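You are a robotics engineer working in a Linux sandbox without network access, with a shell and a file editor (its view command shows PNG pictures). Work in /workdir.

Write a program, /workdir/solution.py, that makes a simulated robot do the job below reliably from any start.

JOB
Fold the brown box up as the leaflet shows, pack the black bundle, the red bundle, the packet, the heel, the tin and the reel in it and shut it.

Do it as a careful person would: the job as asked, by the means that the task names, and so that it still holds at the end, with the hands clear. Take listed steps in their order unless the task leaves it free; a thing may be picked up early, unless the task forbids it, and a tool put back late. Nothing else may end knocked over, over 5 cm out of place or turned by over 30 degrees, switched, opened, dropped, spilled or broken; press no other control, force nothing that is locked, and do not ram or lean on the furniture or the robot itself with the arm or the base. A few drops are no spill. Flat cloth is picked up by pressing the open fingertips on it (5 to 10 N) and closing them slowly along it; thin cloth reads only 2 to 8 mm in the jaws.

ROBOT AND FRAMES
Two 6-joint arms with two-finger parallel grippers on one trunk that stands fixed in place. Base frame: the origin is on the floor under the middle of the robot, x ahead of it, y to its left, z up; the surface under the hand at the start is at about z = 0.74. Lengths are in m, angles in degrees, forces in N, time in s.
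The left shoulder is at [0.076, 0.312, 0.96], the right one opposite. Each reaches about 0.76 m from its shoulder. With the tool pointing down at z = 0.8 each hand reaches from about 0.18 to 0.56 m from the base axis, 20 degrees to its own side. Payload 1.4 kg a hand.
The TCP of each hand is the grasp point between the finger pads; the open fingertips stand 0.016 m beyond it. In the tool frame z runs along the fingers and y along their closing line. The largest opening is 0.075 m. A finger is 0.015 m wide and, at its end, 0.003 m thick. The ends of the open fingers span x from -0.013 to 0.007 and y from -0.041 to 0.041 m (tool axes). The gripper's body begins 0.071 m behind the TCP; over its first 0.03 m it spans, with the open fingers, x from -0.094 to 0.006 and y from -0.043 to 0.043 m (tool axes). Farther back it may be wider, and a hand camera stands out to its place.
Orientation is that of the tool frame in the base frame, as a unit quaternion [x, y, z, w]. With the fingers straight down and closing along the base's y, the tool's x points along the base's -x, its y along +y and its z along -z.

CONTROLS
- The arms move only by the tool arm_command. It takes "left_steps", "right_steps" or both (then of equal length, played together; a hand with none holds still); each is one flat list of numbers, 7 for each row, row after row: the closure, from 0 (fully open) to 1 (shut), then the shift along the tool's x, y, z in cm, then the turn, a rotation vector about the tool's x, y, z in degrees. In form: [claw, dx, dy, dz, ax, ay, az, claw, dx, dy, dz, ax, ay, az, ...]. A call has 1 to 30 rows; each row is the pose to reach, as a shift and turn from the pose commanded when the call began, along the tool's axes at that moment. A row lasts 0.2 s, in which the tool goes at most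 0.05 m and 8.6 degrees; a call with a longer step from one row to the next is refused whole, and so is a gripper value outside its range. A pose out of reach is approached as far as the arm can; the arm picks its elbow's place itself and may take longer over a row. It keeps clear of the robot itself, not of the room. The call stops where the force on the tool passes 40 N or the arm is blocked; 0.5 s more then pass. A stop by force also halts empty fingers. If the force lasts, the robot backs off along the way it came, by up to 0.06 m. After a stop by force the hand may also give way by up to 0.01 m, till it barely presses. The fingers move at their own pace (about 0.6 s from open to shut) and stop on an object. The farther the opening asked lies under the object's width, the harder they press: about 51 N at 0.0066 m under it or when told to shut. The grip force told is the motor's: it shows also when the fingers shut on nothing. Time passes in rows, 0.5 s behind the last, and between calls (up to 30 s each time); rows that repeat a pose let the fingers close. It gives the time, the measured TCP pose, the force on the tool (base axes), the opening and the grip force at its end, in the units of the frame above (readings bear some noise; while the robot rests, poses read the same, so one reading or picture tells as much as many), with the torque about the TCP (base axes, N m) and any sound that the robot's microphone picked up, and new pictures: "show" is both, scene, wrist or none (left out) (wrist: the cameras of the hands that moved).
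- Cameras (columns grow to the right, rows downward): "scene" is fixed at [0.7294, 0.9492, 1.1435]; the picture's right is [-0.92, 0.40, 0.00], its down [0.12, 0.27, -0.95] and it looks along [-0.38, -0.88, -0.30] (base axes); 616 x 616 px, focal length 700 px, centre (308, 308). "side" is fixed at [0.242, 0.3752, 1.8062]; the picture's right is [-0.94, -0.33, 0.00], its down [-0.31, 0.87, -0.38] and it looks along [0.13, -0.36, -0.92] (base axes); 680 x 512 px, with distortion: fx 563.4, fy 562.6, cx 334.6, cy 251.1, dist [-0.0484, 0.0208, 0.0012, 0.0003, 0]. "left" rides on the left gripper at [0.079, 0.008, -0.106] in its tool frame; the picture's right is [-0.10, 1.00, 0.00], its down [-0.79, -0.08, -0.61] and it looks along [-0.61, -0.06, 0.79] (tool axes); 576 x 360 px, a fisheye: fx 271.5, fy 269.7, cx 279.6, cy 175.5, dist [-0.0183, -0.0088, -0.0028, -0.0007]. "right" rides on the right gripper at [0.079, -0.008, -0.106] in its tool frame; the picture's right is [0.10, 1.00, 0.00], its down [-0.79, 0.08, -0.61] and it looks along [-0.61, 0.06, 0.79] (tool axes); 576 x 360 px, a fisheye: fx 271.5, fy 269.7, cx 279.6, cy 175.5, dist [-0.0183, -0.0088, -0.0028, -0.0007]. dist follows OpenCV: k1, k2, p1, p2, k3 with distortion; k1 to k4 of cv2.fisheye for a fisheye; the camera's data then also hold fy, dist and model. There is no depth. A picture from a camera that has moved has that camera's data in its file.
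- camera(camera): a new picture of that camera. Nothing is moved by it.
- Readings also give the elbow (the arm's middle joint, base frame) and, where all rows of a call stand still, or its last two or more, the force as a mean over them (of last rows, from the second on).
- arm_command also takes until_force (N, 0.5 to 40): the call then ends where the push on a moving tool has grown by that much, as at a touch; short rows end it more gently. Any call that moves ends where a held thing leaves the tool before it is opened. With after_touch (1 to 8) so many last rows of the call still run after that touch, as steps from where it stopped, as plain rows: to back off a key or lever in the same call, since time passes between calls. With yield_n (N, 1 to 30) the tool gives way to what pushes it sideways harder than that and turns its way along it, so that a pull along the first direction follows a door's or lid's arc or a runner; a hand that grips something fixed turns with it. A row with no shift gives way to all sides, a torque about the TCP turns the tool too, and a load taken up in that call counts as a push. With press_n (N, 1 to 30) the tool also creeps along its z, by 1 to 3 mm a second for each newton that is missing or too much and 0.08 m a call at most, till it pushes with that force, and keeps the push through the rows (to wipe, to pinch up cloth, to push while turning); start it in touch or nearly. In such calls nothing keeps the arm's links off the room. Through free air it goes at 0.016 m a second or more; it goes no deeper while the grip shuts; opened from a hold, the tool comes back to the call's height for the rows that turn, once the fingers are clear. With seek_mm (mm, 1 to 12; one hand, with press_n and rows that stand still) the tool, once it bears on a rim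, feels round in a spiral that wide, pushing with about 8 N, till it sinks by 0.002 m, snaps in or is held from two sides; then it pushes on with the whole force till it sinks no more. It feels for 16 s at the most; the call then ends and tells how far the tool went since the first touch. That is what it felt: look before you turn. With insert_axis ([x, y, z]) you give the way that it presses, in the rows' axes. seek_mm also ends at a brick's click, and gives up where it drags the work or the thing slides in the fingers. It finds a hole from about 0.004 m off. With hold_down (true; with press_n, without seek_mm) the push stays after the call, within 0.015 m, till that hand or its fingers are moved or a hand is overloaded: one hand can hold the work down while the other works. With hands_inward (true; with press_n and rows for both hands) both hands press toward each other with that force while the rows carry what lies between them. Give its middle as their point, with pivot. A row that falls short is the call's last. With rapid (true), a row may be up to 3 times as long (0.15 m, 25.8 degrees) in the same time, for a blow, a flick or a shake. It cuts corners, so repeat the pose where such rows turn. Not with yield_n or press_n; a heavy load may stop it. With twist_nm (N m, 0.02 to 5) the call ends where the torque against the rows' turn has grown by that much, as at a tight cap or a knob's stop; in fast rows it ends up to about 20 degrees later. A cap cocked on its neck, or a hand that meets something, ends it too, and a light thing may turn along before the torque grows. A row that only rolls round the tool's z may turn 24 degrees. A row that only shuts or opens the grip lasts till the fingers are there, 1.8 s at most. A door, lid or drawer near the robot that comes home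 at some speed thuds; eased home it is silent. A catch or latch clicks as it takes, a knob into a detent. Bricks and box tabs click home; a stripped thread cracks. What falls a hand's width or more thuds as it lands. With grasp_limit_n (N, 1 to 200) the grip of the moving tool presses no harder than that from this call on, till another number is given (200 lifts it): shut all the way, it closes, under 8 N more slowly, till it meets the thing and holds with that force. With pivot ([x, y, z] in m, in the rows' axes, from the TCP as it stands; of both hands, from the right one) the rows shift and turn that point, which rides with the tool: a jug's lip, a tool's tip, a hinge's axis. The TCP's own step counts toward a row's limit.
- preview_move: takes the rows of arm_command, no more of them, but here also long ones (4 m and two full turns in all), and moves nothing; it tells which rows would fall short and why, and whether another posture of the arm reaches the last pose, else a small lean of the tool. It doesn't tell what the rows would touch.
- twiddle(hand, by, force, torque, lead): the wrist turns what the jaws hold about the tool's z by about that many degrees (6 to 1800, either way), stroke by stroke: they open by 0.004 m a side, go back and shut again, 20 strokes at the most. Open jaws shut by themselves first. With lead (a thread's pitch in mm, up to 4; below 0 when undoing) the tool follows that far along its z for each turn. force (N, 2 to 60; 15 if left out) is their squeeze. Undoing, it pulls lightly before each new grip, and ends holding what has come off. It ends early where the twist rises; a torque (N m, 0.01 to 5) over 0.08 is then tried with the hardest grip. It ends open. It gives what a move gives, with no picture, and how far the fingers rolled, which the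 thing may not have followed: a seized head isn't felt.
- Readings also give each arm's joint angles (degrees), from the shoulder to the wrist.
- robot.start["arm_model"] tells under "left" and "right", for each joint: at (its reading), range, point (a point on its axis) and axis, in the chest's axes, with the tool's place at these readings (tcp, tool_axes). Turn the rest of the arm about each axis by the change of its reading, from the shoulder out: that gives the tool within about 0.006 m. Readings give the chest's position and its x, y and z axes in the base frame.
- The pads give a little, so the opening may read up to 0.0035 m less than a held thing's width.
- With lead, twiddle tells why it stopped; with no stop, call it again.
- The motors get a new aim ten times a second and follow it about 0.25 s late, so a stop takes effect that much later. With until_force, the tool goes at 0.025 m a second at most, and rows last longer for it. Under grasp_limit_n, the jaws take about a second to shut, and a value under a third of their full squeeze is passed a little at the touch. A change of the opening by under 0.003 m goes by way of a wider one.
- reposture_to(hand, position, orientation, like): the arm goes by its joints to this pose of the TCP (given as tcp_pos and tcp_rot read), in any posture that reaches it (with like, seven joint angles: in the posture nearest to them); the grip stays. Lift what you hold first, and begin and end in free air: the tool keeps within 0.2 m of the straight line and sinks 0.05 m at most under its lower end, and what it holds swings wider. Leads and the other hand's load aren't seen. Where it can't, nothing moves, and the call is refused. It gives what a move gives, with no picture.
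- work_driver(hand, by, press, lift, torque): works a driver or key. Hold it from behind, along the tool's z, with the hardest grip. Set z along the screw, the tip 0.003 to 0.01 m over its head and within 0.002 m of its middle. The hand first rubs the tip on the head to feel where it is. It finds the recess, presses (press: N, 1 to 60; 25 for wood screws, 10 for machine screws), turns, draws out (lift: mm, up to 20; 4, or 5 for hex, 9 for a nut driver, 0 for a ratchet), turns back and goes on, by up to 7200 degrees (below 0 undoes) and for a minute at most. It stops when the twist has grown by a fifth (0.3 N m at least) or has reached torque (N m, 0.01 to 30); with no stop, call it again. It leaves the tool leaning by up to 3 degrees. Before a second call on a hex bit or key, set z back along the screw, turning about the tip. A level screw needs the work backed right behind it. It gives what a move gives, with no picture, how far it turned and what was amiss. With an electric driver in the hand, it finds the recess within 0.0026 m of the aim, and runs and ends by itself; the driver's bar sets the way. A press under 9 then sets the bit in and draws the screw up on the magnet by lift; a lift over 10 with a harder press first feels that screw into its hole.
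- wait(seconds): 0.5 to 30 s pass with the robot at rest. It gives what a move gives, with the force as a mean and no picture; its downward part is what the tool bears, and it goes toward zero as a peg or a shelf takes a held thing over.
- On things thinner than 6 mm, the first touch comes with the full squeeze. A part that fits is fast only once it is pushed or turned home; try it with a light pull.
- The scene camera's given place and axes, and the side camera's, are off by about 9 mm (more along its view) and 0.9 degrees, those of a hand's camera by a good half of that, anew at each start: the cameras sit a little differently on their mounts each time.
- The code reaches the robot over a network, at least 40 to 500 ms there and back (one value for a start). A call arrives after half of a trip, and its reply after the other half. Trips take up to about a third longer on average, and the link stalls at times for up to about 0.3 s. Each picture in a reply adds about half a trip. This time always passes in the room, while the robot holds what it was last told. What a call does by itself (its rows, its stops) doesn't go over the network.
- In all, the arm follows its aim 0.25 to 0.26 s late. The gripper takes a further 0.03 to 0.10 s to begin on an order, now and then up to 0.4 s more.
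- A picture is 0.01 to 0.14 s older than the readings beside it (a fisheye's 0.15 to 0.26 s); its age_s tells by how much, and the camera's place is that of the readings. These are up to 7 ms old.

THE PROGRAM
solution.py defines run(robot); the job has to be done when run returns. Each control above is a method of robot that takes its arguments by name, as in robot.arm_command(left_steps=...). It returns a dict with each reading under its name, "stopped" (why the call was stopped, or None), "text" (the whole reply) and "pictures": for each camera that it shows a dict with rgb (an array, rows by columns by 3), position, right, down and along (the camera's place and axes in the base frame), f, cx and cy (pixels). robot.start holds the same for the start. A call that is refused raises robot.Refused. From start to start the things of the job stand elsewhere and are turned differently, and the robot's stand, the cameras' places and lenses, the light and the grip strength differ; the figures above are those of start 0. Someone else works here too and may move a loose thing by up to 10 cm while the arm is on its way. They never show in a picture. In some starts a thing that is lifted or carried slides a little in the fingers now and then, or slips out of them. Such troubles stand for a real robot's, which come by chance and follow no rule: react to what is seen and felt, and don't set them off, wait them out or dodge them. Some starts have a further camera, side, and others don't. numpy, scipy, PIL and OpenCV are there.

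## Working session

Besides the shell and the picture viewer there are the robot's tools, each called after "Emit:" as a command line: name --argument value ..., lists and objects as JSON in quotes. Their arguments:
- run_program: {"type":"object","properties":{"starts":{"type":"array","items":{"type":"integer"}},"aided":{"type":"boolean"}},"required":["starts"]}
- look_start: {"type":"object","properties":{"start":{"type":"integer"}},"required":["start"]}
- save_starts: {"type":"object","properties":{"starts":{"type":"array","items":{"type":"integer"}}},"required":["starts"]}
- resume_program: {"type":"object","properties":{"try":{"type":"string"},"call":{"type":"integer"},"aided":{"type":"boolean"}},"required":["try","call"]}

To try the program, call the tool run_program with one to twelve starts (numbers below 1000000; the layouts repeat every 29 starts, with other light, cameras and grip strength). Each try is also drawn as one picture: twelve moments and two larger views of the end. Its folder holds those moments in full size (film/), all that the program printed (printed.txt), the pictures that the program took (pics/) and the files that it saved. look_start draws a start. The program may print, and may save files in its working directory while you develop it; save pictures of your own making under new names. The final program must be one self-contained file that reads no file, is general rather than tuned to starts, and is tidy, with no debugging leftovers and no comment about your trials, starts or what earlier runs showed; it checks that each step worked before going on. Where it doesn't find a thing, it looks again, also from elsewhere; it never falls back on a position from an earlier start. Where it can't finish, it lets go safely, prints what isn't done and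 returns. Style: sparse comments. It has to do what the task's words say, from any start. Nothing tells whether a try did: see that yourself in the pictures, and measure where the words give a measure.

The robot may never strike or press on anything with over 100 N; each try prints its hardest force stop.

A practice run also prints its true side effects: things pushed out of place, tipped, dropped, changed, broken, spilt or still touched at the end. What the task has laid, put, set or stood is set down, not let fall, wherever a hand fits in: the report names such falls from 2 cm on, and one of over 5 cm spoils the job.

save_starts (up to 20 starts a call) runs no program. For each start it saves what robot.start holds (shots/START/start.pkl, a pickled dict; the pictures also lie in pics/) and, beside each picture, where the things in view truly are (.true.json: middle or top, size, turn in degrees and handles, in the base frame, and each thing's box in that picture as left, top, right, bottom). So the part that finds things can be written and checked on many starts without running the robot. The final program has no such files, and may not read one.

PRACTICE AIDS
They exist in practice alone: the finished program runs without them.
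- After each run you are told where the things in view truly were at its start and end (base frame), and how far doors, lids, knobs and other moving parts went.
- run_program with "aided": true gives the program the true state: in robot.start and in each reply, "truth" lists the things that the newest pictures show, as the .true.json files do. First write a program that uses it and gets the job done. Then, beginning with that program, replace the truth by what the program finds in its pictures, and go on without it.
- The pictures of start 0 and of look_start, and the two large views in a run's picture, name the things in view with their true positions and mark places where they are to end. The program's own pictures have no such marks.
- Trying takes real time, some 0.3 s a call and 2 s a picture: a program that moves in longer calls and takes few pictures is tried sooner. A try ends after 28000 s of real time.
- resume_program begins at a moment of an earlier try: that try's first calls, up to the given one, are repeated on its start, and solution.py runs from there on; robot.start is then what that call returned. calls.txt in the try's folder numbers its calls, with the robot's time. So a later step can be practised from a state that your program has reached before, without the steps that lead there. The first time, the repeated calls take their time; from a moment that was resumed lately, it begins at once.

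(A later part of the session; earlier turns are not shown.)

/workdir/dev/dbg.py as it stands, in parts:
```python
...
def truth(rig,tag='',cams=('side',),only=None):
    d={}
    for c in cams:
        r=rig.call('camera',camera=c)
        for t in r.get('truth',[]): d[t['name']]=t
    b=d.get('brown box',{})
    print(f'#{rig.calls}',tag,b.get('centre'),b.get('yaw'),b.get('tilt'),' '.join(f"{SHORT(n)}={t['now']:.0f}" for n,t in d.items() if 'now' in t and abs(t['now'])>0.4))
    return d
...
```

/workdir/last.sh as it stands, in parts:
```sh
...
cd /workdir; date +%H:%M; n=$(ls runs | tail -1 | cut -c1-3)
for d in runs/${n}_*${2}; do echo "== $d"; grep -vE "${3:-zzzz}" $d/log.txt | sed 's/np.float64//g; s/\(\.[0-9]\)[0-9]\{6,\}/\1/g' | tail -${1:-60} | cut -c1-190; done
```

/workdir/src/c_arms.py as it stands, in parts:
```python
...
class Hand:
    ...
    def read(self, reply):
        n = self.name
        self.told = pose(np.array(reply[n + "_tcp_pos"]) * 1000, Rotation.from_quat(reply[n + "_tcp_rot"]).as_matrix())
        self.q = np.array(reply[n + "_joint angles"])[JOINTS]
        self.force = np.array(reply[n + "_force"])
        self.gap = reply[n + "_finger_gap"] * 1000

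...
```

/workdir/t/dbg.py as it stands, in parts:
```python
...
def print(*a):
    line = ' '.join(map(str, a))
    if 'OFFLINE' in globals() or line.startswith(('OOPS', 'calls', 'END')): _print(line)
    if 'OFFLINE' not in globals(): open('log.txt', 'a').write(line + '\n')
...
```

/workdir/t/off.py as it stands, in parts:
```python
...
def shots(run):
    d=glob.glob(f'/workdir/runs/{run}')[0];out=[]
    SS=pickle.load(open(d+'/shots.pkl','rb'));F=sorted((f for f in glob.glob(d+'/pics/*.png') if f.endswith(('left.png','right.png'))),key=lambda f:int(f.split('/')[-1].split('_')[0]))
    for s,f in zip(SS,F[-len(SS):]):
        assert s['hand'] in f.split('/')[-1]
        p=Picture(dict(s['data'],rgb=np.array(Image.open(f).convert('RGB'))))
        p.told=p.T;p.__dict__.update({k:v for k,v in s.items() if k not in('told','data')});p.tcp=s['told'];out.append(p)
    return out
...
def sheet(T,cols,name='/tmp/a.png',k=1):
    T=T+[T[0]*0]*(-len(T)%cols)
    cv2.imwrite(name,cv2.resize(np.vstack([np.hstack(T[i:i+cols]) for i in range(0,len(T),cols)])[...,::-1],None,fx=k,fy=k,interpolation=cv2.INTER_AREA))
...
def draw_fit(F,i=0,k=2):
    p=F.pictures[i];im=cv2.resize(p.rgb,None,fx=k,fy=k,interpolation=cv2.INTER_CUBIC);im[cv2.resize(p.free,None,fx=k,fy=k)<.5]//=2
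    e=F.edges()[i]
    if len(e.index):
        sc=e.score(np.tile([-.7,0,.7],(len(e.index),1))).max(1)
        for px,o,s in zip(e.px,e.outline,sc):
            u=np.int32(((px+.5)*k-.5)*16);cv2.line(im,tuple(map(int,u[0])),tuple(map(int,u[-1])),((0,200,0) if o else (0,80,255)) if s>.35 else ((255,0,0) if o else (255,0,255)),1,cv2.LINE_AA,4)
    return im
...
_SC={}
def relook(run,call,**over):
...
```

```bash
cd /workdir && for s in 0 14 7; do d=runs/087_start$s; echo "== $d"; awk '/saved p/{f=1} f{print} /RECOVER/{if(f) exit}' $d/log.txt | sed 's/np.float64//g' | cut -c1-150 | tail -36; done
```

```text
== runs/087_start0
     fol l 1.1 [ 82  55 110] r 0.1 [-83 -42  37] back=nan lid=36 flap=65 [398.   6.]
     fol l 1.1 [ 68  52 104] r 0.2 [-85 -39  35] back=79 lid=39 flap=nan [398.   6.]
     fol l 1.5 [59 47 97] r 0.3 [-84 -39  36] back=85 lid=40 flap=nan [397.   6.]
     fol l 1.7 [56 46 90] r 0.3 [-84 -40  36] back=89 lid=40 flap=nan [397.   6.]
     fol l 1.9 [54 45 87] r 0.4 [-86 -38  35] back=91 lid=42 flap=nan [397.   6.]
     fol l 2.4 [52 45 85] r 0.1 [-81 -42  38] back=91 lid=46 flap=nan [397.   6.]
     fol l 2.8 [49 46 81] r 0.3 [-86 -37  32] back=91 lid=51 flap=nan [397.   6.]
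     fol l 2.9 [45 45 79] r 0.3 [-83 -40  36] back=91 lid=54 flap=nan [396.   5.]
     fol l 3.3 [45 45 79] r 0.1 [-82 -39  37] back=nan lid=56 flap=65 [396.   5.]
     fol l 3.4 [43 46 75] r 0.1 [-84 -41  36] back=nan lid=60 flap=65 [396.   5.]
     fol l 3.2 [41 46 72] r 0.2 [-85 -38  35] back=nan lid=65 flap=65 [396.   5.]
     fol l 3.2 [44 45 76] r 0.0 [-104  -37   45] back=nan lid=60 flap=65 [396.   5.]
     fol l 3.1 [43 45 76] r 0.0 [-108  -37  105] back=91 lid=60 flap=65 [396.   5.]
#567 lower_lid  g0.1/0.1 (396,5) y30 t0 flap=65 lid=60
#569 look tuck_flap lr n84 s0.92 box err [1, 0, 0] -0 top=80(+6) lid=60(-1)
#571 look tuck_flap lr n85 s0.93 box err [2, -1, 0] -0 top=80(+6)
     fol l 2.4 [42 48 74] r 0.0 [-81 -41 116] back=91 lid=63 flap=65 [396.   5.]
     fol l 2.3 [44 47 75] r 0.0 [-77 -38 108] back=91 lid=62 flap=65 [396.   5.]
     fol l 2.2 [44 46 76] r 0.5 [-75 -39 104] back=91 lid=61 flap=71 [396.   5.]
     fol l 2.0 [43 46 75] r 1.4 [-74 -40  98] back=90 lid=64 flap=77 [396.   5.]
     fol l 2.1 [45 45 76] r 1.8 [-67 -39  97] back=86 lid=66 flap=88 [396.   5.]
     fol l 2.5 [47 45 76] r 1.9 [-63 -39  96] back=84 lid=68 flap=92 [396.   5.]
     fol l 2.9 [47 45 76] r 2.1 [-63 -39  96] back=84 lid=68 flap=93 [396.   5.]
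     fol l 3.3 [46 45 76] r 2.2 [-63 -39  97] back=84 lid=68 flap=93 [396.   5.]
     fol l 3.6 [46 46 74] r 2.5 [-64 -40  90] back=84 lid=70 flap=95 [396.   6.]
     fol l 3.8 [45 46 72] r 2.9 [-65 -40  83] back=85 lid=73 flap=97 [396.   6.]
     fol l 4.0 [43 46 70] r 3.3 [-66 -40  77] back=nan lid=76 flap=100 [396.   6.]
     fol l 4.2 [43 47 68] r 3.8 [-66 -39  71] back=nan lid=77 flap=103 [396.   6.]
     fol l 4.3 [42 47 66] r 4.1 [-65 -40  65] back=nan lid=80 flap=105 [397.   6.]
     fol l 4.7 [46 47 65] r 4.2 [-63 -40  60] back=nan lid=81 flap=105 [400.   8.]
     fol l 4.9 [45 47 63] r 4.3 [-63 -40  54] back=nan lid=83 flap=105 [400.   8.]
     fol l 4.4 [43 47 57] r 0.0 [-97 -39  90] back=88 lid=89 flap=90 [400.   8.]
#589 look tuck_flap lr n78 s0.92 box err [3, 1, 0] -1 top=81(+6) flap=90(-18) Lbear=90(+7)
#589 !! tuck_flap the flap stayed outside (400,8) y31 t0 lid=90 Lbear=90 top=81 Lwing=91 back=88 Lside=89 flap=90 front=90
#589 !! shut the flap stayed outside (400,8) y31 t0 lid=90 Lbear=90 top=81 Lwing=91 back=88 Lside=89 flap=90 front=90
  RECOVER 589 the flap stayed outside ['ensure', 'shut', 'tuck_flap']
== runs/087_start14
     fol l 0.7 [ 99  59 114] r 0.0 [-82 -41  36] back=nan lid=39 flap=65 [403.  -7.]
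     fol l 0.9 [ 84  54 111] r 0.0 [-82 -41  36] back=nan lid=41 flap=65 [403.  -7.]
     fol l 1.1 [ 69  51 105] r 0.0 [-82 -41  36] back=75 lid=44 flap=nan [403.  -7.]
     fol l 1.5 [59 45 99] r 0.0 [-82 -41  36] back=81 lid=45 flap=nan [403.  -7.]
     fol l 1.9 [57 46 92] r 0.0 [-82 -40  36] back=85 lid=45 flap=nan [403.  -7.]
     fol l 2.1 [52 46 88] r 0.0 [-82 -40  36] back=89 lid=45 flap=nan [403.  -7.]
     fol l 2.4 [50 46 85] r 0.0 [-82 -40  36] back=90 lid=46 flap=nan [403.  -7.]
     fol l 2.8 [47 45 83] r 0.0 [-82 -40  36] back=90 lid=51 flap=nan [403.  -7.]
     fol l 3.2 [46 44 81] r 0.0 [-83 -40  36] back=90 lid=54 flap=nan [403.  -7.]
     fol l 3.6 [45 44 79] r 0.0 [-83 -40  36] back=nan lid=56 flap=65 [403.  -7.]
     fol l 3.9 [43 44 77] r 0.0 [-83 -40  36] back=nan lid=59 flap=65 [403.  -7.]
     fol l 4.0 [40 46 74] r 0.0 [-83 -40  36] back=nan lid=63 flap=65 [402.  -7.]
     fol l 3.6 [42 46 75] r 0.0 [-99 -41  47] back=nan lid=62 flap=65 [402.  -7.]
     fol l 3.1 [41 45 74] r 0.0 [-101  -42  109] back=90 lid=63 flap=65 [402.  -7.]
#588 lower_lid  g0.0/0.1 (402,-7) y29 t0 flap=65 lid=63
#590 look tuck_flap lr n65 s0.96 box err [2, 0, 0] -0 lid=63(-1) Lfear=90(-6) Lbear=97(+12)
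#592 look tuck_flap lr n68 s0.96 box err [2, -1, 0] -0 Lfear=90(-7) Lbear=97(+12)
     fol l 2.6 [38 51 74] r 0.0 [-81 -47 111] back=90 lid=65 flap=65 [402.  -7.]
     fol l 2.2 [39 50 73] r 0.2 [-80 -44 102] back=90 lid=66 flap=65 [402.  -7.]
     fol l 1.8 [39 50 72] r 0.7 [-76 -44  98] back=90 lid=68 flap=65 [402.  -7.]
     fol l 1.8 [41 46 74] r 1.3 [-72 -44  96] back=86 lid=72 flap=69 [402.  -7.]
     fol l 1.8 [42 45 75] r 1.4 [-67 -44  92] back=85 lid=74 flap=73 [406.  -5.]
     fol l 2.3 [45 45 75] r 1.5 [-63 -45  90] back=nan lid=75 flap=76 [409.  -3.]
     fol l 2.5 [44 45 73] r 1.6 [-63 -44  89] back=nan lid=75 flap=76 [409.  -3.]
     fol l 2.5 [43 45 72] r 1.7 [-63 -44  89] back=nan lid=76 flap=75 [409.  -3.]
     fol l 2.7 [44 46 71] r 1.8 [-62 -45  84] back=nan lid=78 flap=75 [410.  -3.]
     fol l 2.9 [44 46 69] r 1.8 [-62 -44  78] back=nan lid=80 flap=74 [412.  -2.]
     fol l 3.3 [44 46 68] r 1.7 [-61 -44  78] back=nan lid=80 flap=74 [412.  -2.]
     fol l 4.0 [44 46 68] r 1.5 [-60 -45  77] back=nan lid=80 flap=74 [412.  -1.]
     fol l 5.1 [49 45 68] r 0.7 [-55 -45  76] back=nan lid=80 flap=74 [417.   1.]
     fol l 6.4 [50 45 67] r 0.0 [-55 -46  76] back=nan lid=80 flap=74 [418.   1.]
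     fol l 6.4 [45 46 60] r 0.0 [-94 -42  94] back=90 lid=84 flap=49 [418.   1.]
#609 look tuck_flap lr n58 s0.94 box err [-2, 0, 0] -0 flap=48(+10) Lbear=91(+17)
#609 !! tuck_flap the flap stayed outside (418,1) y27 t0 lid=84 Lwing=88 Lbear=91 flap=48 Lside=89 top=80 back=90 front=90
#609 !! shut the flap stayed outside (418,1) y27 t0 lid=84 Lwing=88 Lbear=91 flap=48 Lside=89 top=80 back=90 front=90
  RECOVER 609 the flap stayed outside ['ensure', 'shut', 'tuck_flap']
== runs/087_start7
     fol l 1.2 [ 83  54 112] r 0.0 [-81 -41  37] back=nan lid=38 flap=65 [392.  -9.]
     fol l 1.2 [ 67  51 105] r 0.0 [-81 -41  36] back=79 lid=40 flap=nan [392.  -9.]
     fol l 1.5 [58 45 98] r 0.0 [-81 -40  37] back=85 lid=42 flap=nan [392.  -9.]
     fol l 1.8 [56 45 92] r 0.0 [-82 -38  37] back=88 lid=42 flap=nan [392.  -9.]
     fol l 2.2 [53 45 89] r 0.0 [-84 -37  33] back=90 lid=43 flap=nan [392.  -9.]
     fol l 2.5 [50 45 85] r 0.0 [-81 -40  38] back=90 lid=48 flap=nan [392.  -9.]
     fol l 3.0 [48 45 83] r 0.0 [-83 -41  36] back=90 lid=52 flap=nan [392.  -9.]
     fol l 3.5 [47 45 81] r 0.0 [-84 -39  36] back=90 lid=54 flap=nan [392.  -9.]
     fol l 3.6 [43 45 78] r 0.0 [-84 -39  35] back=nan lid=59 flap=65 [391.  -9.]
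     fol l 3.9 [42 45 77] r 0.0 [-84 -39  35] back=nan lid=61 flap=65 [391.  -9.]
     fol l 4.1 [41 46 75] r 0.1 [-84 -39  35] back=nan lid=63 flap=65 [391.  -9.]
     fol l 3.7 [41 45 75] r 0.0 [-98 -38  48] back=nan lid=64 flap=65 [391.  -9.]
     fol l 3.6 [43 46 76] r 0.0 [-103  -42  110] back=90 lid=62 flap=65 [391.  -9.]
#676 lower_lid  g0.0/0.0 (391,-9) y25 t0 flap=65 lid=62
#678 look tuck_flap lr n68 s0.96 box err [2, 1, 0] -1 lid=62(-1) Lbear=92(+7)
#680 look tuck_flap lr n68 s0.96 box err [2, 1, 0] -1 Lbear=92(+7)
     fol l 3.1 [39 47 75] r 0.4 [-80 -44 116] back=90 lid=64 flap=65 [391.  -9.]
     fol l 3.1 [40 47 76] r 0.9 [-77 -40 107] back=90 lid=64 flap=65 [391.  -9.]
     fol l 3.1 [43 47 76] r 1.4 [-72 -41 105] back=88 lid=67 flap=67 [391.  -9.]
     fol l 3.2 [43 47 75] r 1.4 [-68 -42 101] back=85 lid=72 flap=72 [392.  -9.]
     fol l 3.2 [43 47 75] r 1.6 [-66 -41  97] back=85 lid=73 flap=78 [394.  -8.]
     fol l 3.6 [44 46 76] r 1.7 [-63 -41  95] back=85 lid=73 flap=81 [396.  -7.]
     fol l 3.6 [43 46 74] r 1.9 [-63 -41  93] back=85 lid=74 flap=82 [396.  -7.]
     fol l 3.6 [43 46 73] r 2.1 [-64 -41  93] back=85 lid=74 flap=82 [396.  -7.]
     fol l 3.7 [43 47 72] r 2.2 [-63 -40  88] back=nan lid=76 flap=82 [397.  -7.]
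     fol l 3.8 [43 46 70] r 2.4 [-64 -40  82] back=nan lid=78 flap=83 [398.  -7.]
     fol l 4.2 [44 47 69] r 2.5 [-63 -40  81] back=nan lid=78 flap=82 [398.  -6.]
     fol l 4.9 [44 47 69] r 2.6 [-63 -41  80] back=nan lid=78 flap=82 [399.  -6.]
     fol l 6.1 [49 46 69] r 2.0 [-57 -41  80] back=nan lid=78 flap=82 [404.  -4.]
     fol l 7.5 [51 46 68] r 1.2 [-55 -43  78] back=nan lid=78 flap=82 [406.  -2.]
     fol l 9.2 [53 46 68] r 0.5 [-57 -45  71] back=nan lid=78 flap=84 [407.  -2.]
     fol l 9.1 [46 46 59] r 0.0 [-94 -41  95] back=91 lid=85 flap=43 [406.  -3.]
#698 look tuck_flap lr n58 s0.95 box err [0, 2, 0] -1 flap=43(+2) Lbear=92(+7)
#698 !! tuck_flap the flap stayed outside (406,-3) y24 t0 lid=85 Lwing=92 Lbear=92 flap=43 top=85 Lside=89 back=91 front=89
#698 !! shut the flap stayed outside (406,-3) y24 t0 lid=85 Lwing=92 Lbear=92 flap=43 top=85 Lside=89 back=91 front=89
  RECOVER 698 the flap stayed outside ['ensure', 'shut', 'tuck_flap']
```

```bash
cd /workdir && ls runs/087_start0 runs/087_start0/pics | head -30; cat t/off.py; ls runs/087_start0/pics | grep -E "^(57[01]|58[89]|59[0-9]|6[0-1][0-9])" | head -40
```

```text
runs/087_start0:
a.pkl
calls.txt
film
film.png
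h.pkl
log.txt
p.pkl
pics
printed.txt
replies.txt
shots.pkl
solution.py

runs/087_start0/pics:
000_left.json
000_left.png
000_right.json
000_right.png
000_scene.json
000_scene.png
000_side.json
000_side.png
002_left.json
002_left.png
003_right.json
003_right.png
006_left.json
006_left.png
007_right.json
OFFLINE=1
import pickle,json,glob,sys
exec(''.join(open(f).read() for f in sorted(glob.glob('/workdir/src/*.py')))+open('/workdir/t/dbg.py').read())
from PIL import Image
from scipy.spatial import cKDTree
def start(s): return pickle.load(open(f'/workdir/shots/{s}/start.pkl','rb'))
ST=start(10);HH={h:Hand(h,ST) for h in HANDS}
def things(s):
    d={}
    for f in glob.glob(f'/workdir/shots/{s}/pics/*.true.json'):
        for t in json.load(open(f))['things']: d[t['name']]=t
    return d
def shots(run):
    d=glob.glob(f'/workdir/runs/{run}')[0];out=[]
    SS=pickle.load(open(d+'/shots.pkl','rb'));F=sorted((f for f in glob.glob(d+'/pics/*.png') if f.endswith(('left.png','right.png'))),key=lambda f:int(f.split('/')[-1].split('_')[0]))
    for s,f in zip(SS,F[-len(SS):]):
        assert s['hand'] in f.split('/')[-1]
        p=Picture(dict(s['data'],rgb=np.array(Image.open(f).convert('RGB'))))
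        p.told=p.T;p.__dict__.update({k:v for k,v in s.items() if k not in('told','data')});p.tcp=s['told'];out.append(p)
    return out
def _grid(lo,hi,d=6):
    return np.stack(np.meshgrid(*[np.linspace(a,b,max(2,int((b-a)/d)+1)) for a,b in zip(lo,hi)]),-1).reshape(-1,3)
def _cyl(a,b,r,d=8):
    u=unit(b-a);v=unit(np.cross(u,[.3,.5,.8]));w=np.cross(u,v);t=np.linspace(0,1,int(np.linalg.norm(b-a)/d)+2);ph=np.linspace(0,2*np.pi,int(6.3*r/d)+4)
    return (a+t[:,None,None]*(b-a)+r*(np.cos(ph)[:,None]*v+np.sin(ph)[:,None]*w)).reshape(-1,3)
_F=[]
for z in np.r_[15,12,np.arange(9,-70,-4)]:
    xl=np.interp(-z,[-15,-9.5,2,22,43,55,60,70],[-3,-8,-17,-30,-50,-75,-94,-94]);t=np.interp(-z,[-15,-12,0,12,20,50,70],[2,3.1,5.3,7.4,10.5,23,25])
    for x in np.linspace(7,xl,max(2,int((7-xl)/4))): _F+=[(x,0,z),(x,t*np.interp(x,[-94,7],[.5,1]),z)]
_F=np.array(_F)
def cloud(h,T,gap,q=None):
    arm=HH[h].arm;q,room=arm.solve(T,q);_,P,A=arm.chain(q)
    F=_F+[0,gap/2,0];F=np.r_[F,F*[1,-1,1]]
    C={'tip':F[F[:,2]>-10],'finger':F[F[:,2]<=-10],'body':np.r_[_grid([-94,-43,-95],[6,43,-71],8),_cyl(np.array([-44,0,-95.]),np.array([-44,0,-205.]),31)],
       'cam':np.r_[_grid([78,-20,-138],[108,20,-104]),_cyl(np.array([-14,0,-131.]),np.array([80,0,-127.]),5)]}
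    C={k:apply(T,v) for k,v in C.items()}
    c=apply(T,[-44,0,-172.]);out=A[4]*np.sign(A[4]@(P[4]-c))
    C['wrist']=np.r_[_cyl(c+out*35,c+out*100,36),_cyl(P[3]-A[3]*35,P[3]+A[3]*35,35),_cyl(P[3],P[2],30,14)]
    return C,q,room
def panel_dist(P,B,angles):
    out={}
    for n,F in frames(angles).items():
        v=apply(inv(B@F),P)-[0,0,MID];O=np.array(PANELS[n][3],float);E=np.roll(O,-1,0)-O
        t=np.clip(((v[:,None,:2]-O)*E).sum(-1)/(E*E).sum(-1),0,1);d=np.linalg.norm(v[:,None,:2]-O-t[...,None]*E,axis=-1).min(1)
        out[n]=np.hypot(np.where(depth_in(O,v)>0,0,d),v[:,2]).min()-MID
    return out
def check(tag,B,angles,near=12,**hands):
    cl={};s=tag
    for h,(T,gap) in hands.items():
        C,q,room=cloud(h,T,gap);cl[h]=np.concatenate(list(C.values()));s+=f' | {h[0].upper()} room {room:.0f}'+(f' q{q.round()}' if room<8 else '')
        for k,P in C.items():
            d=np.linalg.norm(np.maximum(np.abs(P-[40,0,830])-[120,420,30],0),axis=1).min()
            if d<near+8: s+=f' {k}-PLATE {d:.0f}'
            if k!='tip' and P[:,2].min()-740<near: s+=f' {k}-table {P[:,2].min()-740:.0f}'
            for n,d in panel_dist(P,B,angles).items():
                if d<(near if k!='tip' else 3): s+=f' {k}-{SHORT(n)} {d:.0f}'
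    if len(cl)==2: s+=f" | apart {cKDTree(cl['left']).query(cl['right'])[0].min():.0f}"
    print(s);return cl
def overlay(pic,C,angles,k=2,col=(255,0,0),im=None):
    im=cv2.resize(pic.rgb,None,fx=k,fy=k,interpolation=cv2.INTER_CUBIC) if im is None else im
    for n,F in frames(angles).items():
        O=np.array(PANELS[n][3],float);O=np.concatenate([np.linspace(a,b,12) for a,b in zip(O,np.roll(O,-1,0))])
        u=(pic.project(apply(F,np.c_[O,O[:,0]*0+MID]),C)+.5)*k-.5;cv2.polylines(im,[np.int32(u*16)],True,col,1,cv2.LINE_AA,4)
    return im
def sheet(T,cols,name='/tmp/a.png',k=1):
    T=T+[T[0]*0]*(-len(T)%cols)
    cv2.imwrite(name,cv2.resize(np.vstack([np.hstack(T[i:i+cols]) for i in range(0,len(T),cols)])[...,::-1],None,fx=k,fy=k,interpolation=cv2.INTER_AREA))
def old_shots(run):
    S=pickle.load(open(glob.glob(f'/workdir/runs/{run}*/shots.pkl')[0],'rb'));out=[];A=dict.fromkeys(HINGES,0.);B=None
    for i,s in enumerate(S):
        near=[t for u in S if abs(u['call']-s['call'])<=3 and all(apart(u['hands'][h][0],s['hands'][h][0])[0]<1 for h in HANDS) for t in u['truth']]
        known=set()
        for t in near:
            if 'now' in t: A[KEY(t['name'])]=t['now'];known.add(KEY(t['name']))
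            if t['name']=='brown box': b=t;B=pose(np.array(b['centre'])*1000,rot(Z,b['yaw']+90)@rot(Y,-b['tilt']*(b['tilt']>3)))@pose(-1.2*Z);known.add('box')
        if s['C'] is not None:
            p=Picture(s['pic']);p.T=s['C'];p.hand=s['cam'];p.A=dict(A);p.B=B;p.known=known;p.call=s['call'];p.truth={t['name']:t for t in s['truth']};p.gap=s['hands'][p.hand][1];p.tool=s['hands'][p.hand][0];out.append(p)
    return out
def white_of(P):
    c=np.concatenate([np.log(cv2.blur(p.rgb,(3,3))[:230:2,40:-40:2].reshape(-1,3)+3.) for p in P]);t=c[:,::2]-c[:,1:2];t=t[c[:,1]>np.log(60)]
    m=CARD.copy()
    for r in (.16,.1,.06,.04,.04): m=np.median(t[np.linalg.norm(t-m,axis=1)<r],0)
    return m-CARD
def draw_fit(F,i=0,k=2):
    p=F.pictures[i];im=cv2.resize(p.rgb,None,fx=k,fy=k,interpolation=cv2.INTER_CUBIC);im[cv2.resize(p.free,None,fx=k,fy=k)<.5]//=2
    e=F.edges()[i]
    if len(e.index):
        sc=e.score(np.tile([-.7,0,.7],(len(e.index),1))).max(1)
        for px,o,s in zip(e.px,e.outline,sc):
            u=np.int32(((px+.5)*k-.5)*16);cv2.line(im,tuple(map(int,u[0])),tuple(map(int,u[-1])),((0,200,0) if o else (0,80,255)) if s>.35 else ((255,0,0) if o else (255,0,255)),1,cv2.LINE_AA,4)
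    return im
def cal_shots(s):
    B,c=pickle.load(open('/workdir/t/cal073.pkl','rb'))[s];P=shots(f'073_start{s}');st=start(s);H={h:Hand(h,st) for h in HANDS}
    for h in HANDS: H[h].mount=c[h][0];H[h].arm.set_error(c[h][1])
    for p in P:
        T=H[p.hand].arm.real(p.q,p.way);p.T=T@c[p.hand][0];p.tip=apply(T,TIP);p.develop(c[p.hand][2],c[p.hand][0])
    return B,P
YAW0={'black bundle':90,'red bundle':90,'packet':0,'heel':90,'tin':0,'reel':0}
_SC={}
def relook(run,call,**over):
    P=_SC.get(run) or _SC.setdefault(run,shots(run));n0=[p for p in P if p.call==call][0].look[0];Q=[p for p in P if getattr(p,'look',[None])[0]==n0]
    for p in Q:
        m,e,w=p.cal[p.hand];p.tip=apply(p.T@inv(m),TIP);p.develop(w,m)
    j=Worker.__new__(Worker);j.box,j.angles,j.doubt=Q[0].look[1][0],dict(Q[0].look[1][1]),dict(Q[0].look[1][2]);it={p.hand:p for p in Q};j.picture=it.get
    s=_look(j,*it,**{**Q[0].look[2],**over});tr={}
    for p in Q: tr.update(p.truth)
    s.true={KEY(n):t['now'] for n,t in tr.items() if 'now' in t};s.prior=Q[0].look[1];s.j=j;return s
588_right.json
588_right.png
590_left.json
590_left.png
591_right.json
591_right.png
593_left.json
593_left.png
594_right.json
594_right.png
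600_left.json
600_left.png
601_right.json
601_right.png
```

```bash
cd /workdir && cat > /tmp/v.py <<'E'
exec(open('/workdir/t/off.py').read())
T=[]
for run,calls in (('087_start0',(571,589)),('087_start14',(609,))):
    for c in calls:
        s=relook(run,c)
        T+=[draw_fit(s,i,1) for i in range(2)]
s=relook('087_start0',[p.call for p in _SC['087_start0']][-1])
T+=[draw_fit(s,i,1) for i in range(2)]
sheet(T,2)
E
python3 /tmp/v.py
```

```text
(no output)
```

View /tmp/a.png

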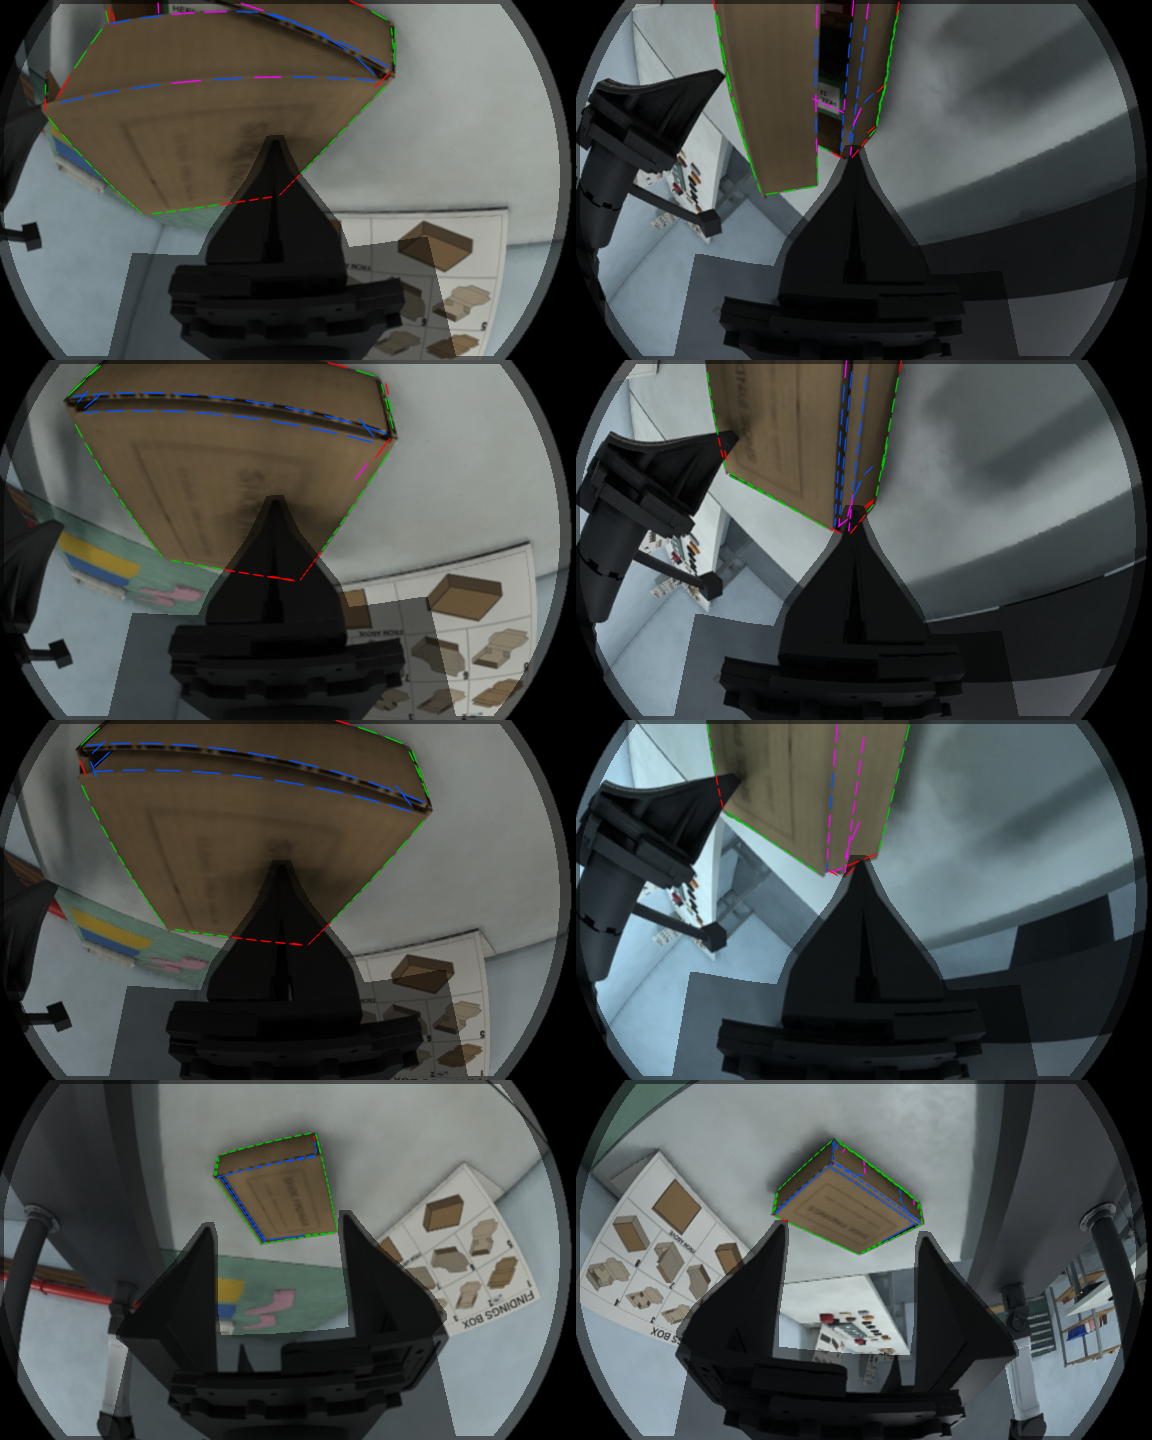

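```bash
cd /workdir && for s in 14 11; do d=runs/087_start$s; echo "== $d"; awk '/RECOVER/{n++} n==1{print}' $d/log.txt | sed 's/np.float64//g' | cut -c1-130 | grep -vE "^$" | awk 'NR<=3 || NR>22'; done; grep -E "look ensure|look close" runs/087_start{0,11,23}/log.txt | tail -12 | cut -c1-170
```

```text
== runs/087_start14
  RECOVER 609 the flap stayed outside ['ensure', 'shut', 'tuck_flap']
   RESYNC 618 right
#620 look ensure lr n162 s0.97 box err [0, -2, 0] -0 flap=51(+4) Lbear=90(+19) Rfear=90(-7) Rwing=91(-5)
     fol l 1.9 [42 46 76] r 0.2 [-84 -38  35] back=nan lid=69 flap=51 [410.   0.]
     fol l 1.7 [43 47 75] r 0.0 [-102  -37   46] back=nan lid=70 flap=51 [410.   0.]
     fol l 1.5 [43 46 76] r 0.0 [-104  -38  109] back=84 lid=70 flap=51 [410.   0.]
#654 lower_lid  g0.1/0.0 (410,0) y29 t0 lid=70 flap=51
#656 look tuck_flap lr n68 s0.96 box err [2, -1, 0] -1 lid=69(-2) Lside=89(-5) Lbear=90(+18) Lwing=88(+5)
#658 look tuck_flap lr n67 s0.96 box err [2, -1, 0] -1 Lside=89(-6) Lbear=90(+18) Lwing=88(+5)
     fol l 1.2 [42 46 73] r 0.0 [-85 -42 115] back=85 lid=71 flap=51 [410.   0.]
     fol l 1.4 [44 46 74] r 0.1 [-85 -41 106] back=85 lid=71 flap=51 [410.   0.]
     fol l 1.7 [44 46 75] r 1.2 [-80 -39 100] back=84 lid=70 flap=57 [410.   0.]
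     fol l 1.7 [42 47 74] r 2.1 [-77 -39  93] back=85 lid=71 flap=72 [410.   0.]
     fol l 1.8 [43 46 74] r 2.8 [-71 -39  87] back=nan lid=71 flap=87 [410.   0.]
     fol l 2.2 [48 46 73] r 2.6 [-61 -39  89] back=85 lid=73 flap=97 [415.   2.]
     fol l 2.5 [47 46 72] r 2.5 [-61 -39  89] back=85 lid=73 flap=96 [415.   2.]
     fol l 2.7 [46 47 71] r 2.5 [-62 -40  88] back=85 lid=73 flap=95 [415.   2.]
     fol l 3.0 [46 47 70] r 2.6 [-63 -38  83] back=nan lid=75 flap=95 [415.   2.]
     fol l 2.9 [45 47 67] r 2.9 [-65 -37  75] back=nan lid=80 flap=92 [416.   2.]
     fol l 3.1 [46 47 66] r 3.0 [-63 -38  71] back=nan lid=80 flap=92 [418.   4.]
     fol l 3.3 [45 48 64] r 3.0 [-62 -39  65] back=nan lid=82 flap=92 [419.   5.]
     fol l 3.5 [46 48 63] r 3.0 [-61 -39  59] back=nan lid=85 flap=92 [420.   6.]
     fol l 3.6 [45 48 61] r 3.0 [-62 -39  52] back=nan lid=87 flap=91 [420.   6.]
     fol l 3.7 [46 48 60] r 0.0 [-97 -38  92] back=87 lid=87 flap=91 [420.   6.]
#675 look tuck_flap lr n59 s0.92 box err [2, -1, 0] -1 flap=91(-29) Lbear=89(+18) Lwing=88(+4)
#675 !! tuck_flap the flap stayed outside (420,6) y29 t0 lid=87 Lbear=89 Lwing=88 top=80 Lside=89 back=87 flap=91 front=90
#675 !! shut the flap stayed outside (420,6) y29 t0 lid=87 Lbear=89 Lwing=88 top=80 Lside=89 back=87 flap=91 front=90
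== runs/087_start11
  RECOVER 655 the flap stayed outside ['ensure', 'shut', 'tuck_flap']
#665 look ensure lr n155 s0.97 box err [1, -1, 0] 0 top=80(+4) lid=49(-2) flap=54(+3) Rfear=90(-7)
#668 look take_front lr n134 s0.94 box err [-2, -3, 0] 0 top=80(+4) Lfear=90(-6) Rfear=90(-7) Rwing=91(-4)
     fol l 0.9 [45 46 74] r 0.0 [-103  -36   45] back=nan lid=70 flap=54 [405. -13.]
     fol l 1.1 [46 46 77] r 0.0 [-106  -37  107] back=84 lid=68 flap=54 [405. -13.]
#699 lower_lid  g0.1/0.0 (405,-13) y27 t0 lid=68 flap=54
#701 look tuck_flap lr n70 s0.96 box err [2, -1, 0] 0 top=80(+4) lid=68(-3) Lside=89(-5)
#703 look tuck_flap lr n70 s0.96 box err [3, -2, 0] 0 top=80(+4) Lside=89(-6)
     fol l 1.0 [42 45 77] r 0.0 [-83 -43 117] back=84 lid=70 flap=54 [405. -13.]
     fol l 0.9 [43 45 75] r 0.0 [-82 -41 107] back=84 lid=70 flap=54 [405. -13.]
     fol l 0.9 [45 46 75] r 0.0 [-77 -42 103] back=84 lid=70 flap=56 [405. -13.]
     fol l 0.8 [44 48 74] r 0.7 [-76 -42  96] back=85 lid=71 flap=67 [405. -13.]
     fol l 0.8 [45 47 75] r 1.3 [-70 -42  91] back=85 lid=71 flap=80 [406. -13.]
     fol l 1.2 [47 45 75] r 1.6 [-64 -41  91] back=85 lid=71 flap=85 [410. -12.]
     fol l 1.5 [47 45 75] r 1.9 [-64 -41  92] back=85 lid=71 flap=85 [410. -12.]
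     fol l 1.9 [47 45 75] r 2.1 [-64 -41  93] back=85 lid=71 flap=85 [410. -12.]
     fol l 2.2 [46 46 72] r 2.2 [-63 -41  86] back=nan lid=72 flap=91 [410. -12.]
     fol l 2.5 [46 46 70] r 2.5 [-64 -41  80] back=nan lid=74 flap=91 [410. -12.]
     fol l 2.2 [43 46 66] r 2.8 [-65 -41  73] back=nan lid=80 flap=92 [410. -12.]
     fol l 2.8 [45 47 68] r 2.3 [-58 -41  73] back=nan lid=80 flap=92 [416.  -9.]
     fol l 3.0 [44 47 65] r 2.0 [-59 -42  66] back=nan lid=82 flap=92 [416.  -9.]
     fol l 3.0 [43 47 62] r 1.8 [-60 -41  57] back=nan lid=86 flap=91 [416.  -9.]
     fol l 3.1 [43 48 61] r 1.7 [-61 -41  51] back=nan lid=87 flap=91 [416.  -9.]
     fol l 3.1 [43 48 60] r 0.0 [-96 -38  90] back=87 lid=88 flap=90 [416.  -9.]
#721 look tuck_flap lr n58 s0.91 box err [3, 0, 0] 0 top=80(+4) flap=90(-28) Lbear=89(-5)
#721 !! tuck_flap the flap stayed outside (416,-9) y26 t0 lid=88 Lwing=91 Lbear=89 top=80 Lside=89 flap=90 back=87 front=90
#721 !! shut the flap stayed outside (416,-9) y26 t0 lid=88 Lwing=91 Lbear=89 top=80 Lside=89 flap=90 back=87 front=90
runs/087_start23/log.txt:#351 look ensure lr n155 s0.98 box err [-4, -1, 0] 0 Rwing=91(-0)
runs/087_start23/log.txt:#376 look ensure lr n146 s0.95 box err [-4, 0, 0] 0 Lfear=90(-4) Lwing=91(+2)
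runs/087_start23/log.txt:#398 look ensure lr n149 s0.96 box err [-2, 1, 0] -0 Lfear=90(-4) Rfear=90(-5)
runs/087_start23/log.txt:#411 look ensure lr n152 s0.97 box err [-3, -4, 0] -0 Lfear=90(-4) Rfear=90(-5)
runs/087_start23/log.txt:#508 look ensure lr n151 s0.96 box err [0, 1, 0] 1 top=81(+6) inner=98(+5) Rfear=90(-6)
runs/087_start23/log.txt:#600 look ensure lr n157 s0.98 box err [-1, 0, 0] 0 top=81(+6) inner=98(+4) Rfear=90(-6)
runs/087_start23/log.txt:#652 look ensure lr n151 s0.98 box err [4, 2, 0] 0 top=81(+8) flap=89(-29) Rfear=90(-5)
runs/087_start23/log.txt:#665 look ensure lr n133 s0.99 box err [0, 0, 0] 0 top=82(+5) inner=97(+5) lid=92(-7) flap=88(-19)
runs/087_start23/log.txt:#669 look ensure lr n132 s0.98 box err [-1, 0, 0] -0 top=82(+6) inner=97(+5) lid=92(-6) flap=88(-19) Rside=90(+4)
runs/087_start23/log.txt:#673 look ensure lr n131 s0.98 box err [-1, 0, 0] 0 top=82(+6) inner=97(+5) lid=92(-6) flap=88(-19) Rside=90(+5)
runs/087_start23/log.txt:#677 look ensure lr n130 s0.98 box err [-1, 1, 0] -0 front=90(+4) top=82(+6) inner=97(+5) lid=92(-6) flap=88(-19) Rside=90(+5)
runs/087_start23/log.txt:#681 look ensure lr n132 s0.98 box err [-1, 1, 0] 0 front=90(+4) top=82(+6) inner=97(+6) lid=92(-6) flap=88(-18) Rside=90(+5)
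```

```bash
cd /workdir && awk '/take_wall/{f=1} f{print} /RECOVER/{if(f) exit}' runs/087_start21/log.txt | sed 's/np.float64//g' | cut -c1-170; echo; awk '/take_wall/{f=1} f{print} /latch_front/{if(f) exit}' runs/087_start0/log.txt | cut -c1-170
```

```text
#268 look take_wall lr n145 s0.98 box err [0, -1, 0] 0 
#270 take_wall right g74.4/2.0 (367,-2) y2 t1 Rside=84 Rbear=95 Rfear=80 Lbear=96
#280 raise_front left g0.0/2.0 (365,-20) y0 t0 Rside=86 inner=3 top=4 Rbear=94 front=76 Lfear=87 Rfear=88
#283 look front_up lr n61 s0.84 box err [-3, -1, 0] -0 front=77(+17) Rfear=89(-6)
     roll aim 26 F 5.0 [-58.9  95.7] front=91 top=15 inner=12 Lside=nan Lfear=92 Rfear=91
     roll aim 50 F 3.9 [-47.9  87.3] front=91 top=32 inner=13 Lside=nan Lfear=94 Rfear=93
     roll aim 66 F 3.9 [-40.8  76.3] front=91 top=48 inner=13 Lside=81 Lfear=97 Rfear=93
     roll aim 81 F 4.0 [-36.3  63.9] front=91 top=65 inner=14 Lside=84 Lfear=98 Rfear=92
     roll aim 97 F 4.0 [-34.4  51.2] front=90 top=83 inner=12 Lside=88 Lfear=96 Rfear=90
     roll aim 114 F 3.9 [-37.8  41.2] front=90 top=97 inner=12 Lside=90 Lfear=93 Rfear=90
     roll aim 128 F 4.2 [-39.   37.6] front=90 top=98 inner=17 Lside=90 Lfear=92 Rfear=90
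     roll aim 134 F 5.7 [-42.8  32.9] front=90 top=98 inner=25 Lside=90 Lfear=92 Rfear=90
     roll aim 140 F 6.6 [-45.8  30.9] front=90 top=98 inner=30 Lside=90 Lfear=91 Rfear=90
     roll aim 140 F 7.5 [-46.4  28.7] front=90 top=98 inner=32 Lside=90 Lfear=90 Rfear=90
#300 roll_front left g15.9/2.0 (365,-20) y0 t0 top=86 inner=78 Rside=91 front=89 Rbear=94 Lfear=90 Rfear=90 Lside=90
   OFF 324 left 31 mm 4.6 deg [ 50.3  29.5 120.9   9.   75.6 -40. ] [ 2.3 -0.5 -8.3]
#324 latch_front left g17.1/2.1 (364,-20) y0 t2 Rside=92 inner=93 front=89 top=76 Lfear=90 Rbear=94 Rfear=90 Lside=90
#333 look ensure lr n161 s0.99 box err [1, -1, 0] 0 top=57(-15) inner=53(+22) Rfear=84(+7)
#336 look take_wall lr n128 s0.99 box err [-1, -3, 0] 1 top=57(-14) inner=53(+22) Rfear=84(+7)
#338 take_wall right g74.6/2.1 (363,-20) y1 t0 Rside=85 Rbear=94 Rfear=84 inner=53 front=52 top=57
#342 raise_front left g0.2/2.1 (362,-18) y1 t0 Rside=86 inner=53 Rbear=94 top=57 front=51 Lfear=86 Rfear=84
#345 look front_up lr n45 s0.62 box err [1, -1, 0] 0 front=51(+66) top=57(-56?) inner=53(-48?) Rfear=88(+4)
     roll aim 25 F 5.0 [-42.2  99.7] front=51 top=57 inner=53 Lside=nan Lfear=86 Rfear=88
     roll aim 62 F 3.0 [-39.8  73.5] front=51 top=56 inner=53 Lside=88 Lfear=86 Rfear=88
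     roll aim 85 F 3.0 [-42.2  54. ] front=50 top=57 inner=53 Lside=88 Lfear=86 Rfear=88
     roll aim 109 F 3.0 [-54.5  38.8] front=30 top=67 inner=58 Lside=89 Lfear=84 Rfear=86
   OFF 356 left 47 mm 10.9 deg [ 51.6  25.7 120.   17.9  67.4 -32.8] [-5.8  7.2 17.7]
   OFF 357 left 47 mm 10.9 deg [ 51.5  25.7 120.   17.9  67.4 -32.8] [-6.9  6.5 18.4]
#357 roll_front left g6.8/2.1 (358,-18) y1 t0 Rside=91 inner=62 top=56 Rbear=94 Lfear=81 Rfear=81
   STOP 361 ['left'] row 2 (row 2: the arm would meet the robot's body; short by 0.009 m and 2.0 degr [218.   0.  25.]
   STOP 362 ['left'] row 1 (row 1: the arm would meet the robot's body; short by 0.003 m and 1.0 degr [218.  -0.  24.]
   OFF 364 left 30 mm 4.9 deg [ 58.   20.2 126.1   7.9  73.6 -29. ] [-2.9  3.2  2.6]
#364 !! latch_front the left hand missed its grip (361,-19) y0 t0 Rside=91 inner=38 top=52 Rbear=94 Rfear=81 Lfear=81
  RECOVER 364 the left hand missed its grip ['ensure', 'front', 'front_up', 'latch_front', 'check_grip']

#241 look take_wall lr n148 s0.98 box err [-1, -2, 0] 0 
#243 take_wall right g75.0/2.0 (356,28) y0 t0 Rside=85 Rbear=96 Rfear=79 Lbear=99
#253 raise_front left g0.1/2.0 (360,29) y-1 t0 inner=3 Rside=85 top=4 Rbear=95 front=76 Lfear=87 Rfear=88
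#256 look front_up lr n60 s0.76 box err [-1, -2, 0] 1 front=76(+15) top=3(-7) inner=3(-4) Lfear=87(-9) Rfear=89(-12)
     roll aim 14 F 5.0 [-63.7  96.6] front=91 top=14 inner=11 Lside=nan Lfear=92 Rfear=91
     roll aim 44 F 3.0 [-52.8  89. ] front=91 top=31 inner=13 Lside=nan Lfear=93 Rfear=91
     roll aim 60 F 3.0 [-44.3  77.3] front=91 top=49 inner=13 Lside=82 Lfear=96 Rfear=91
     roll aim 78 F 3.0 [-38.5  63.9] front=91 top=68 inner=13 Lside=85 Lfear=98 Rfear=91
     roll aim 96 F 3.0 [-36.9  49.9] front=90 top=88 inner=12 Lside=89 Lfear=95 Rfear=90
     roll aim 116 F 3.0 [-35.6  40.1] front=90 top=97 inner=15 Lside=90 Lfear=92 Rfear=90
     roll aim 129 F 3.5 [-38.7  33.8] front=90 top=98 inner=23 Lside=90 Lfear=91 Rfear=90
     roll aim 139 F 4.3 [-47.3  29.3] front=90 top=98 inner=36 Lside=90 Lfear=90 Rfear=90
   STOP 268 ['left'] stopped in row 3 (left hand): the held thing left the tool; the commanded pose i [298.  31.  24.]
#272 roll_front left g8.6/2.0 (361,29) y-1 t0 inner=110 front=90 top=70 Rside=90 Rbear=95 Lfear=90 Rfear=90 Lside=90
   SOUND 275 heard: click, click
#276 latch_front left g15.2/2.0 (361,29) y-1 t0 inner=98 front=90 top=81 Rside=90 Rbear=95 Lfear=90 Rfear=90 Lside=90
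```

```bash
cd /workdir && cat > /tmp/v.py <<'E'
exec(open('/workdir/t/off.py').read())
P=shots('087_start4');print(len(P))
sheet([p.rgb for p in P[:8]]+[P[i].rgb for i in (8,9,24,25)],3,k=0.7)
print(P[0].truth.get('brown box'))
E
python3 /tmp/v.py; cat runs/087_start4/log.txt | head -20
```

```text
128
{'name': 'brown box', 'centre': [0.391, 0.046, 0.741], 'size': [0.213, 0.158, 0.003], 'yaw': -108.0, 'tilt': 0, 'foot_top_z': [0.74, 0.743]}
#74 look calibrate lr n179 s0.99 box err [0, 0, 0] 0 
#148 look calibrate lr n180 s0.99 box err [0, 0, 0] -0 
#222 look calibrate lr n181 s0.99 box err [1, 0, 0] -0 
OOPS Failed('the flat blank was not found') ['stages:2152', 'prepare:1771', 'calibrate:1019']
calls 234 pics 128 real 462 cpu 67 start 04:13:59
```

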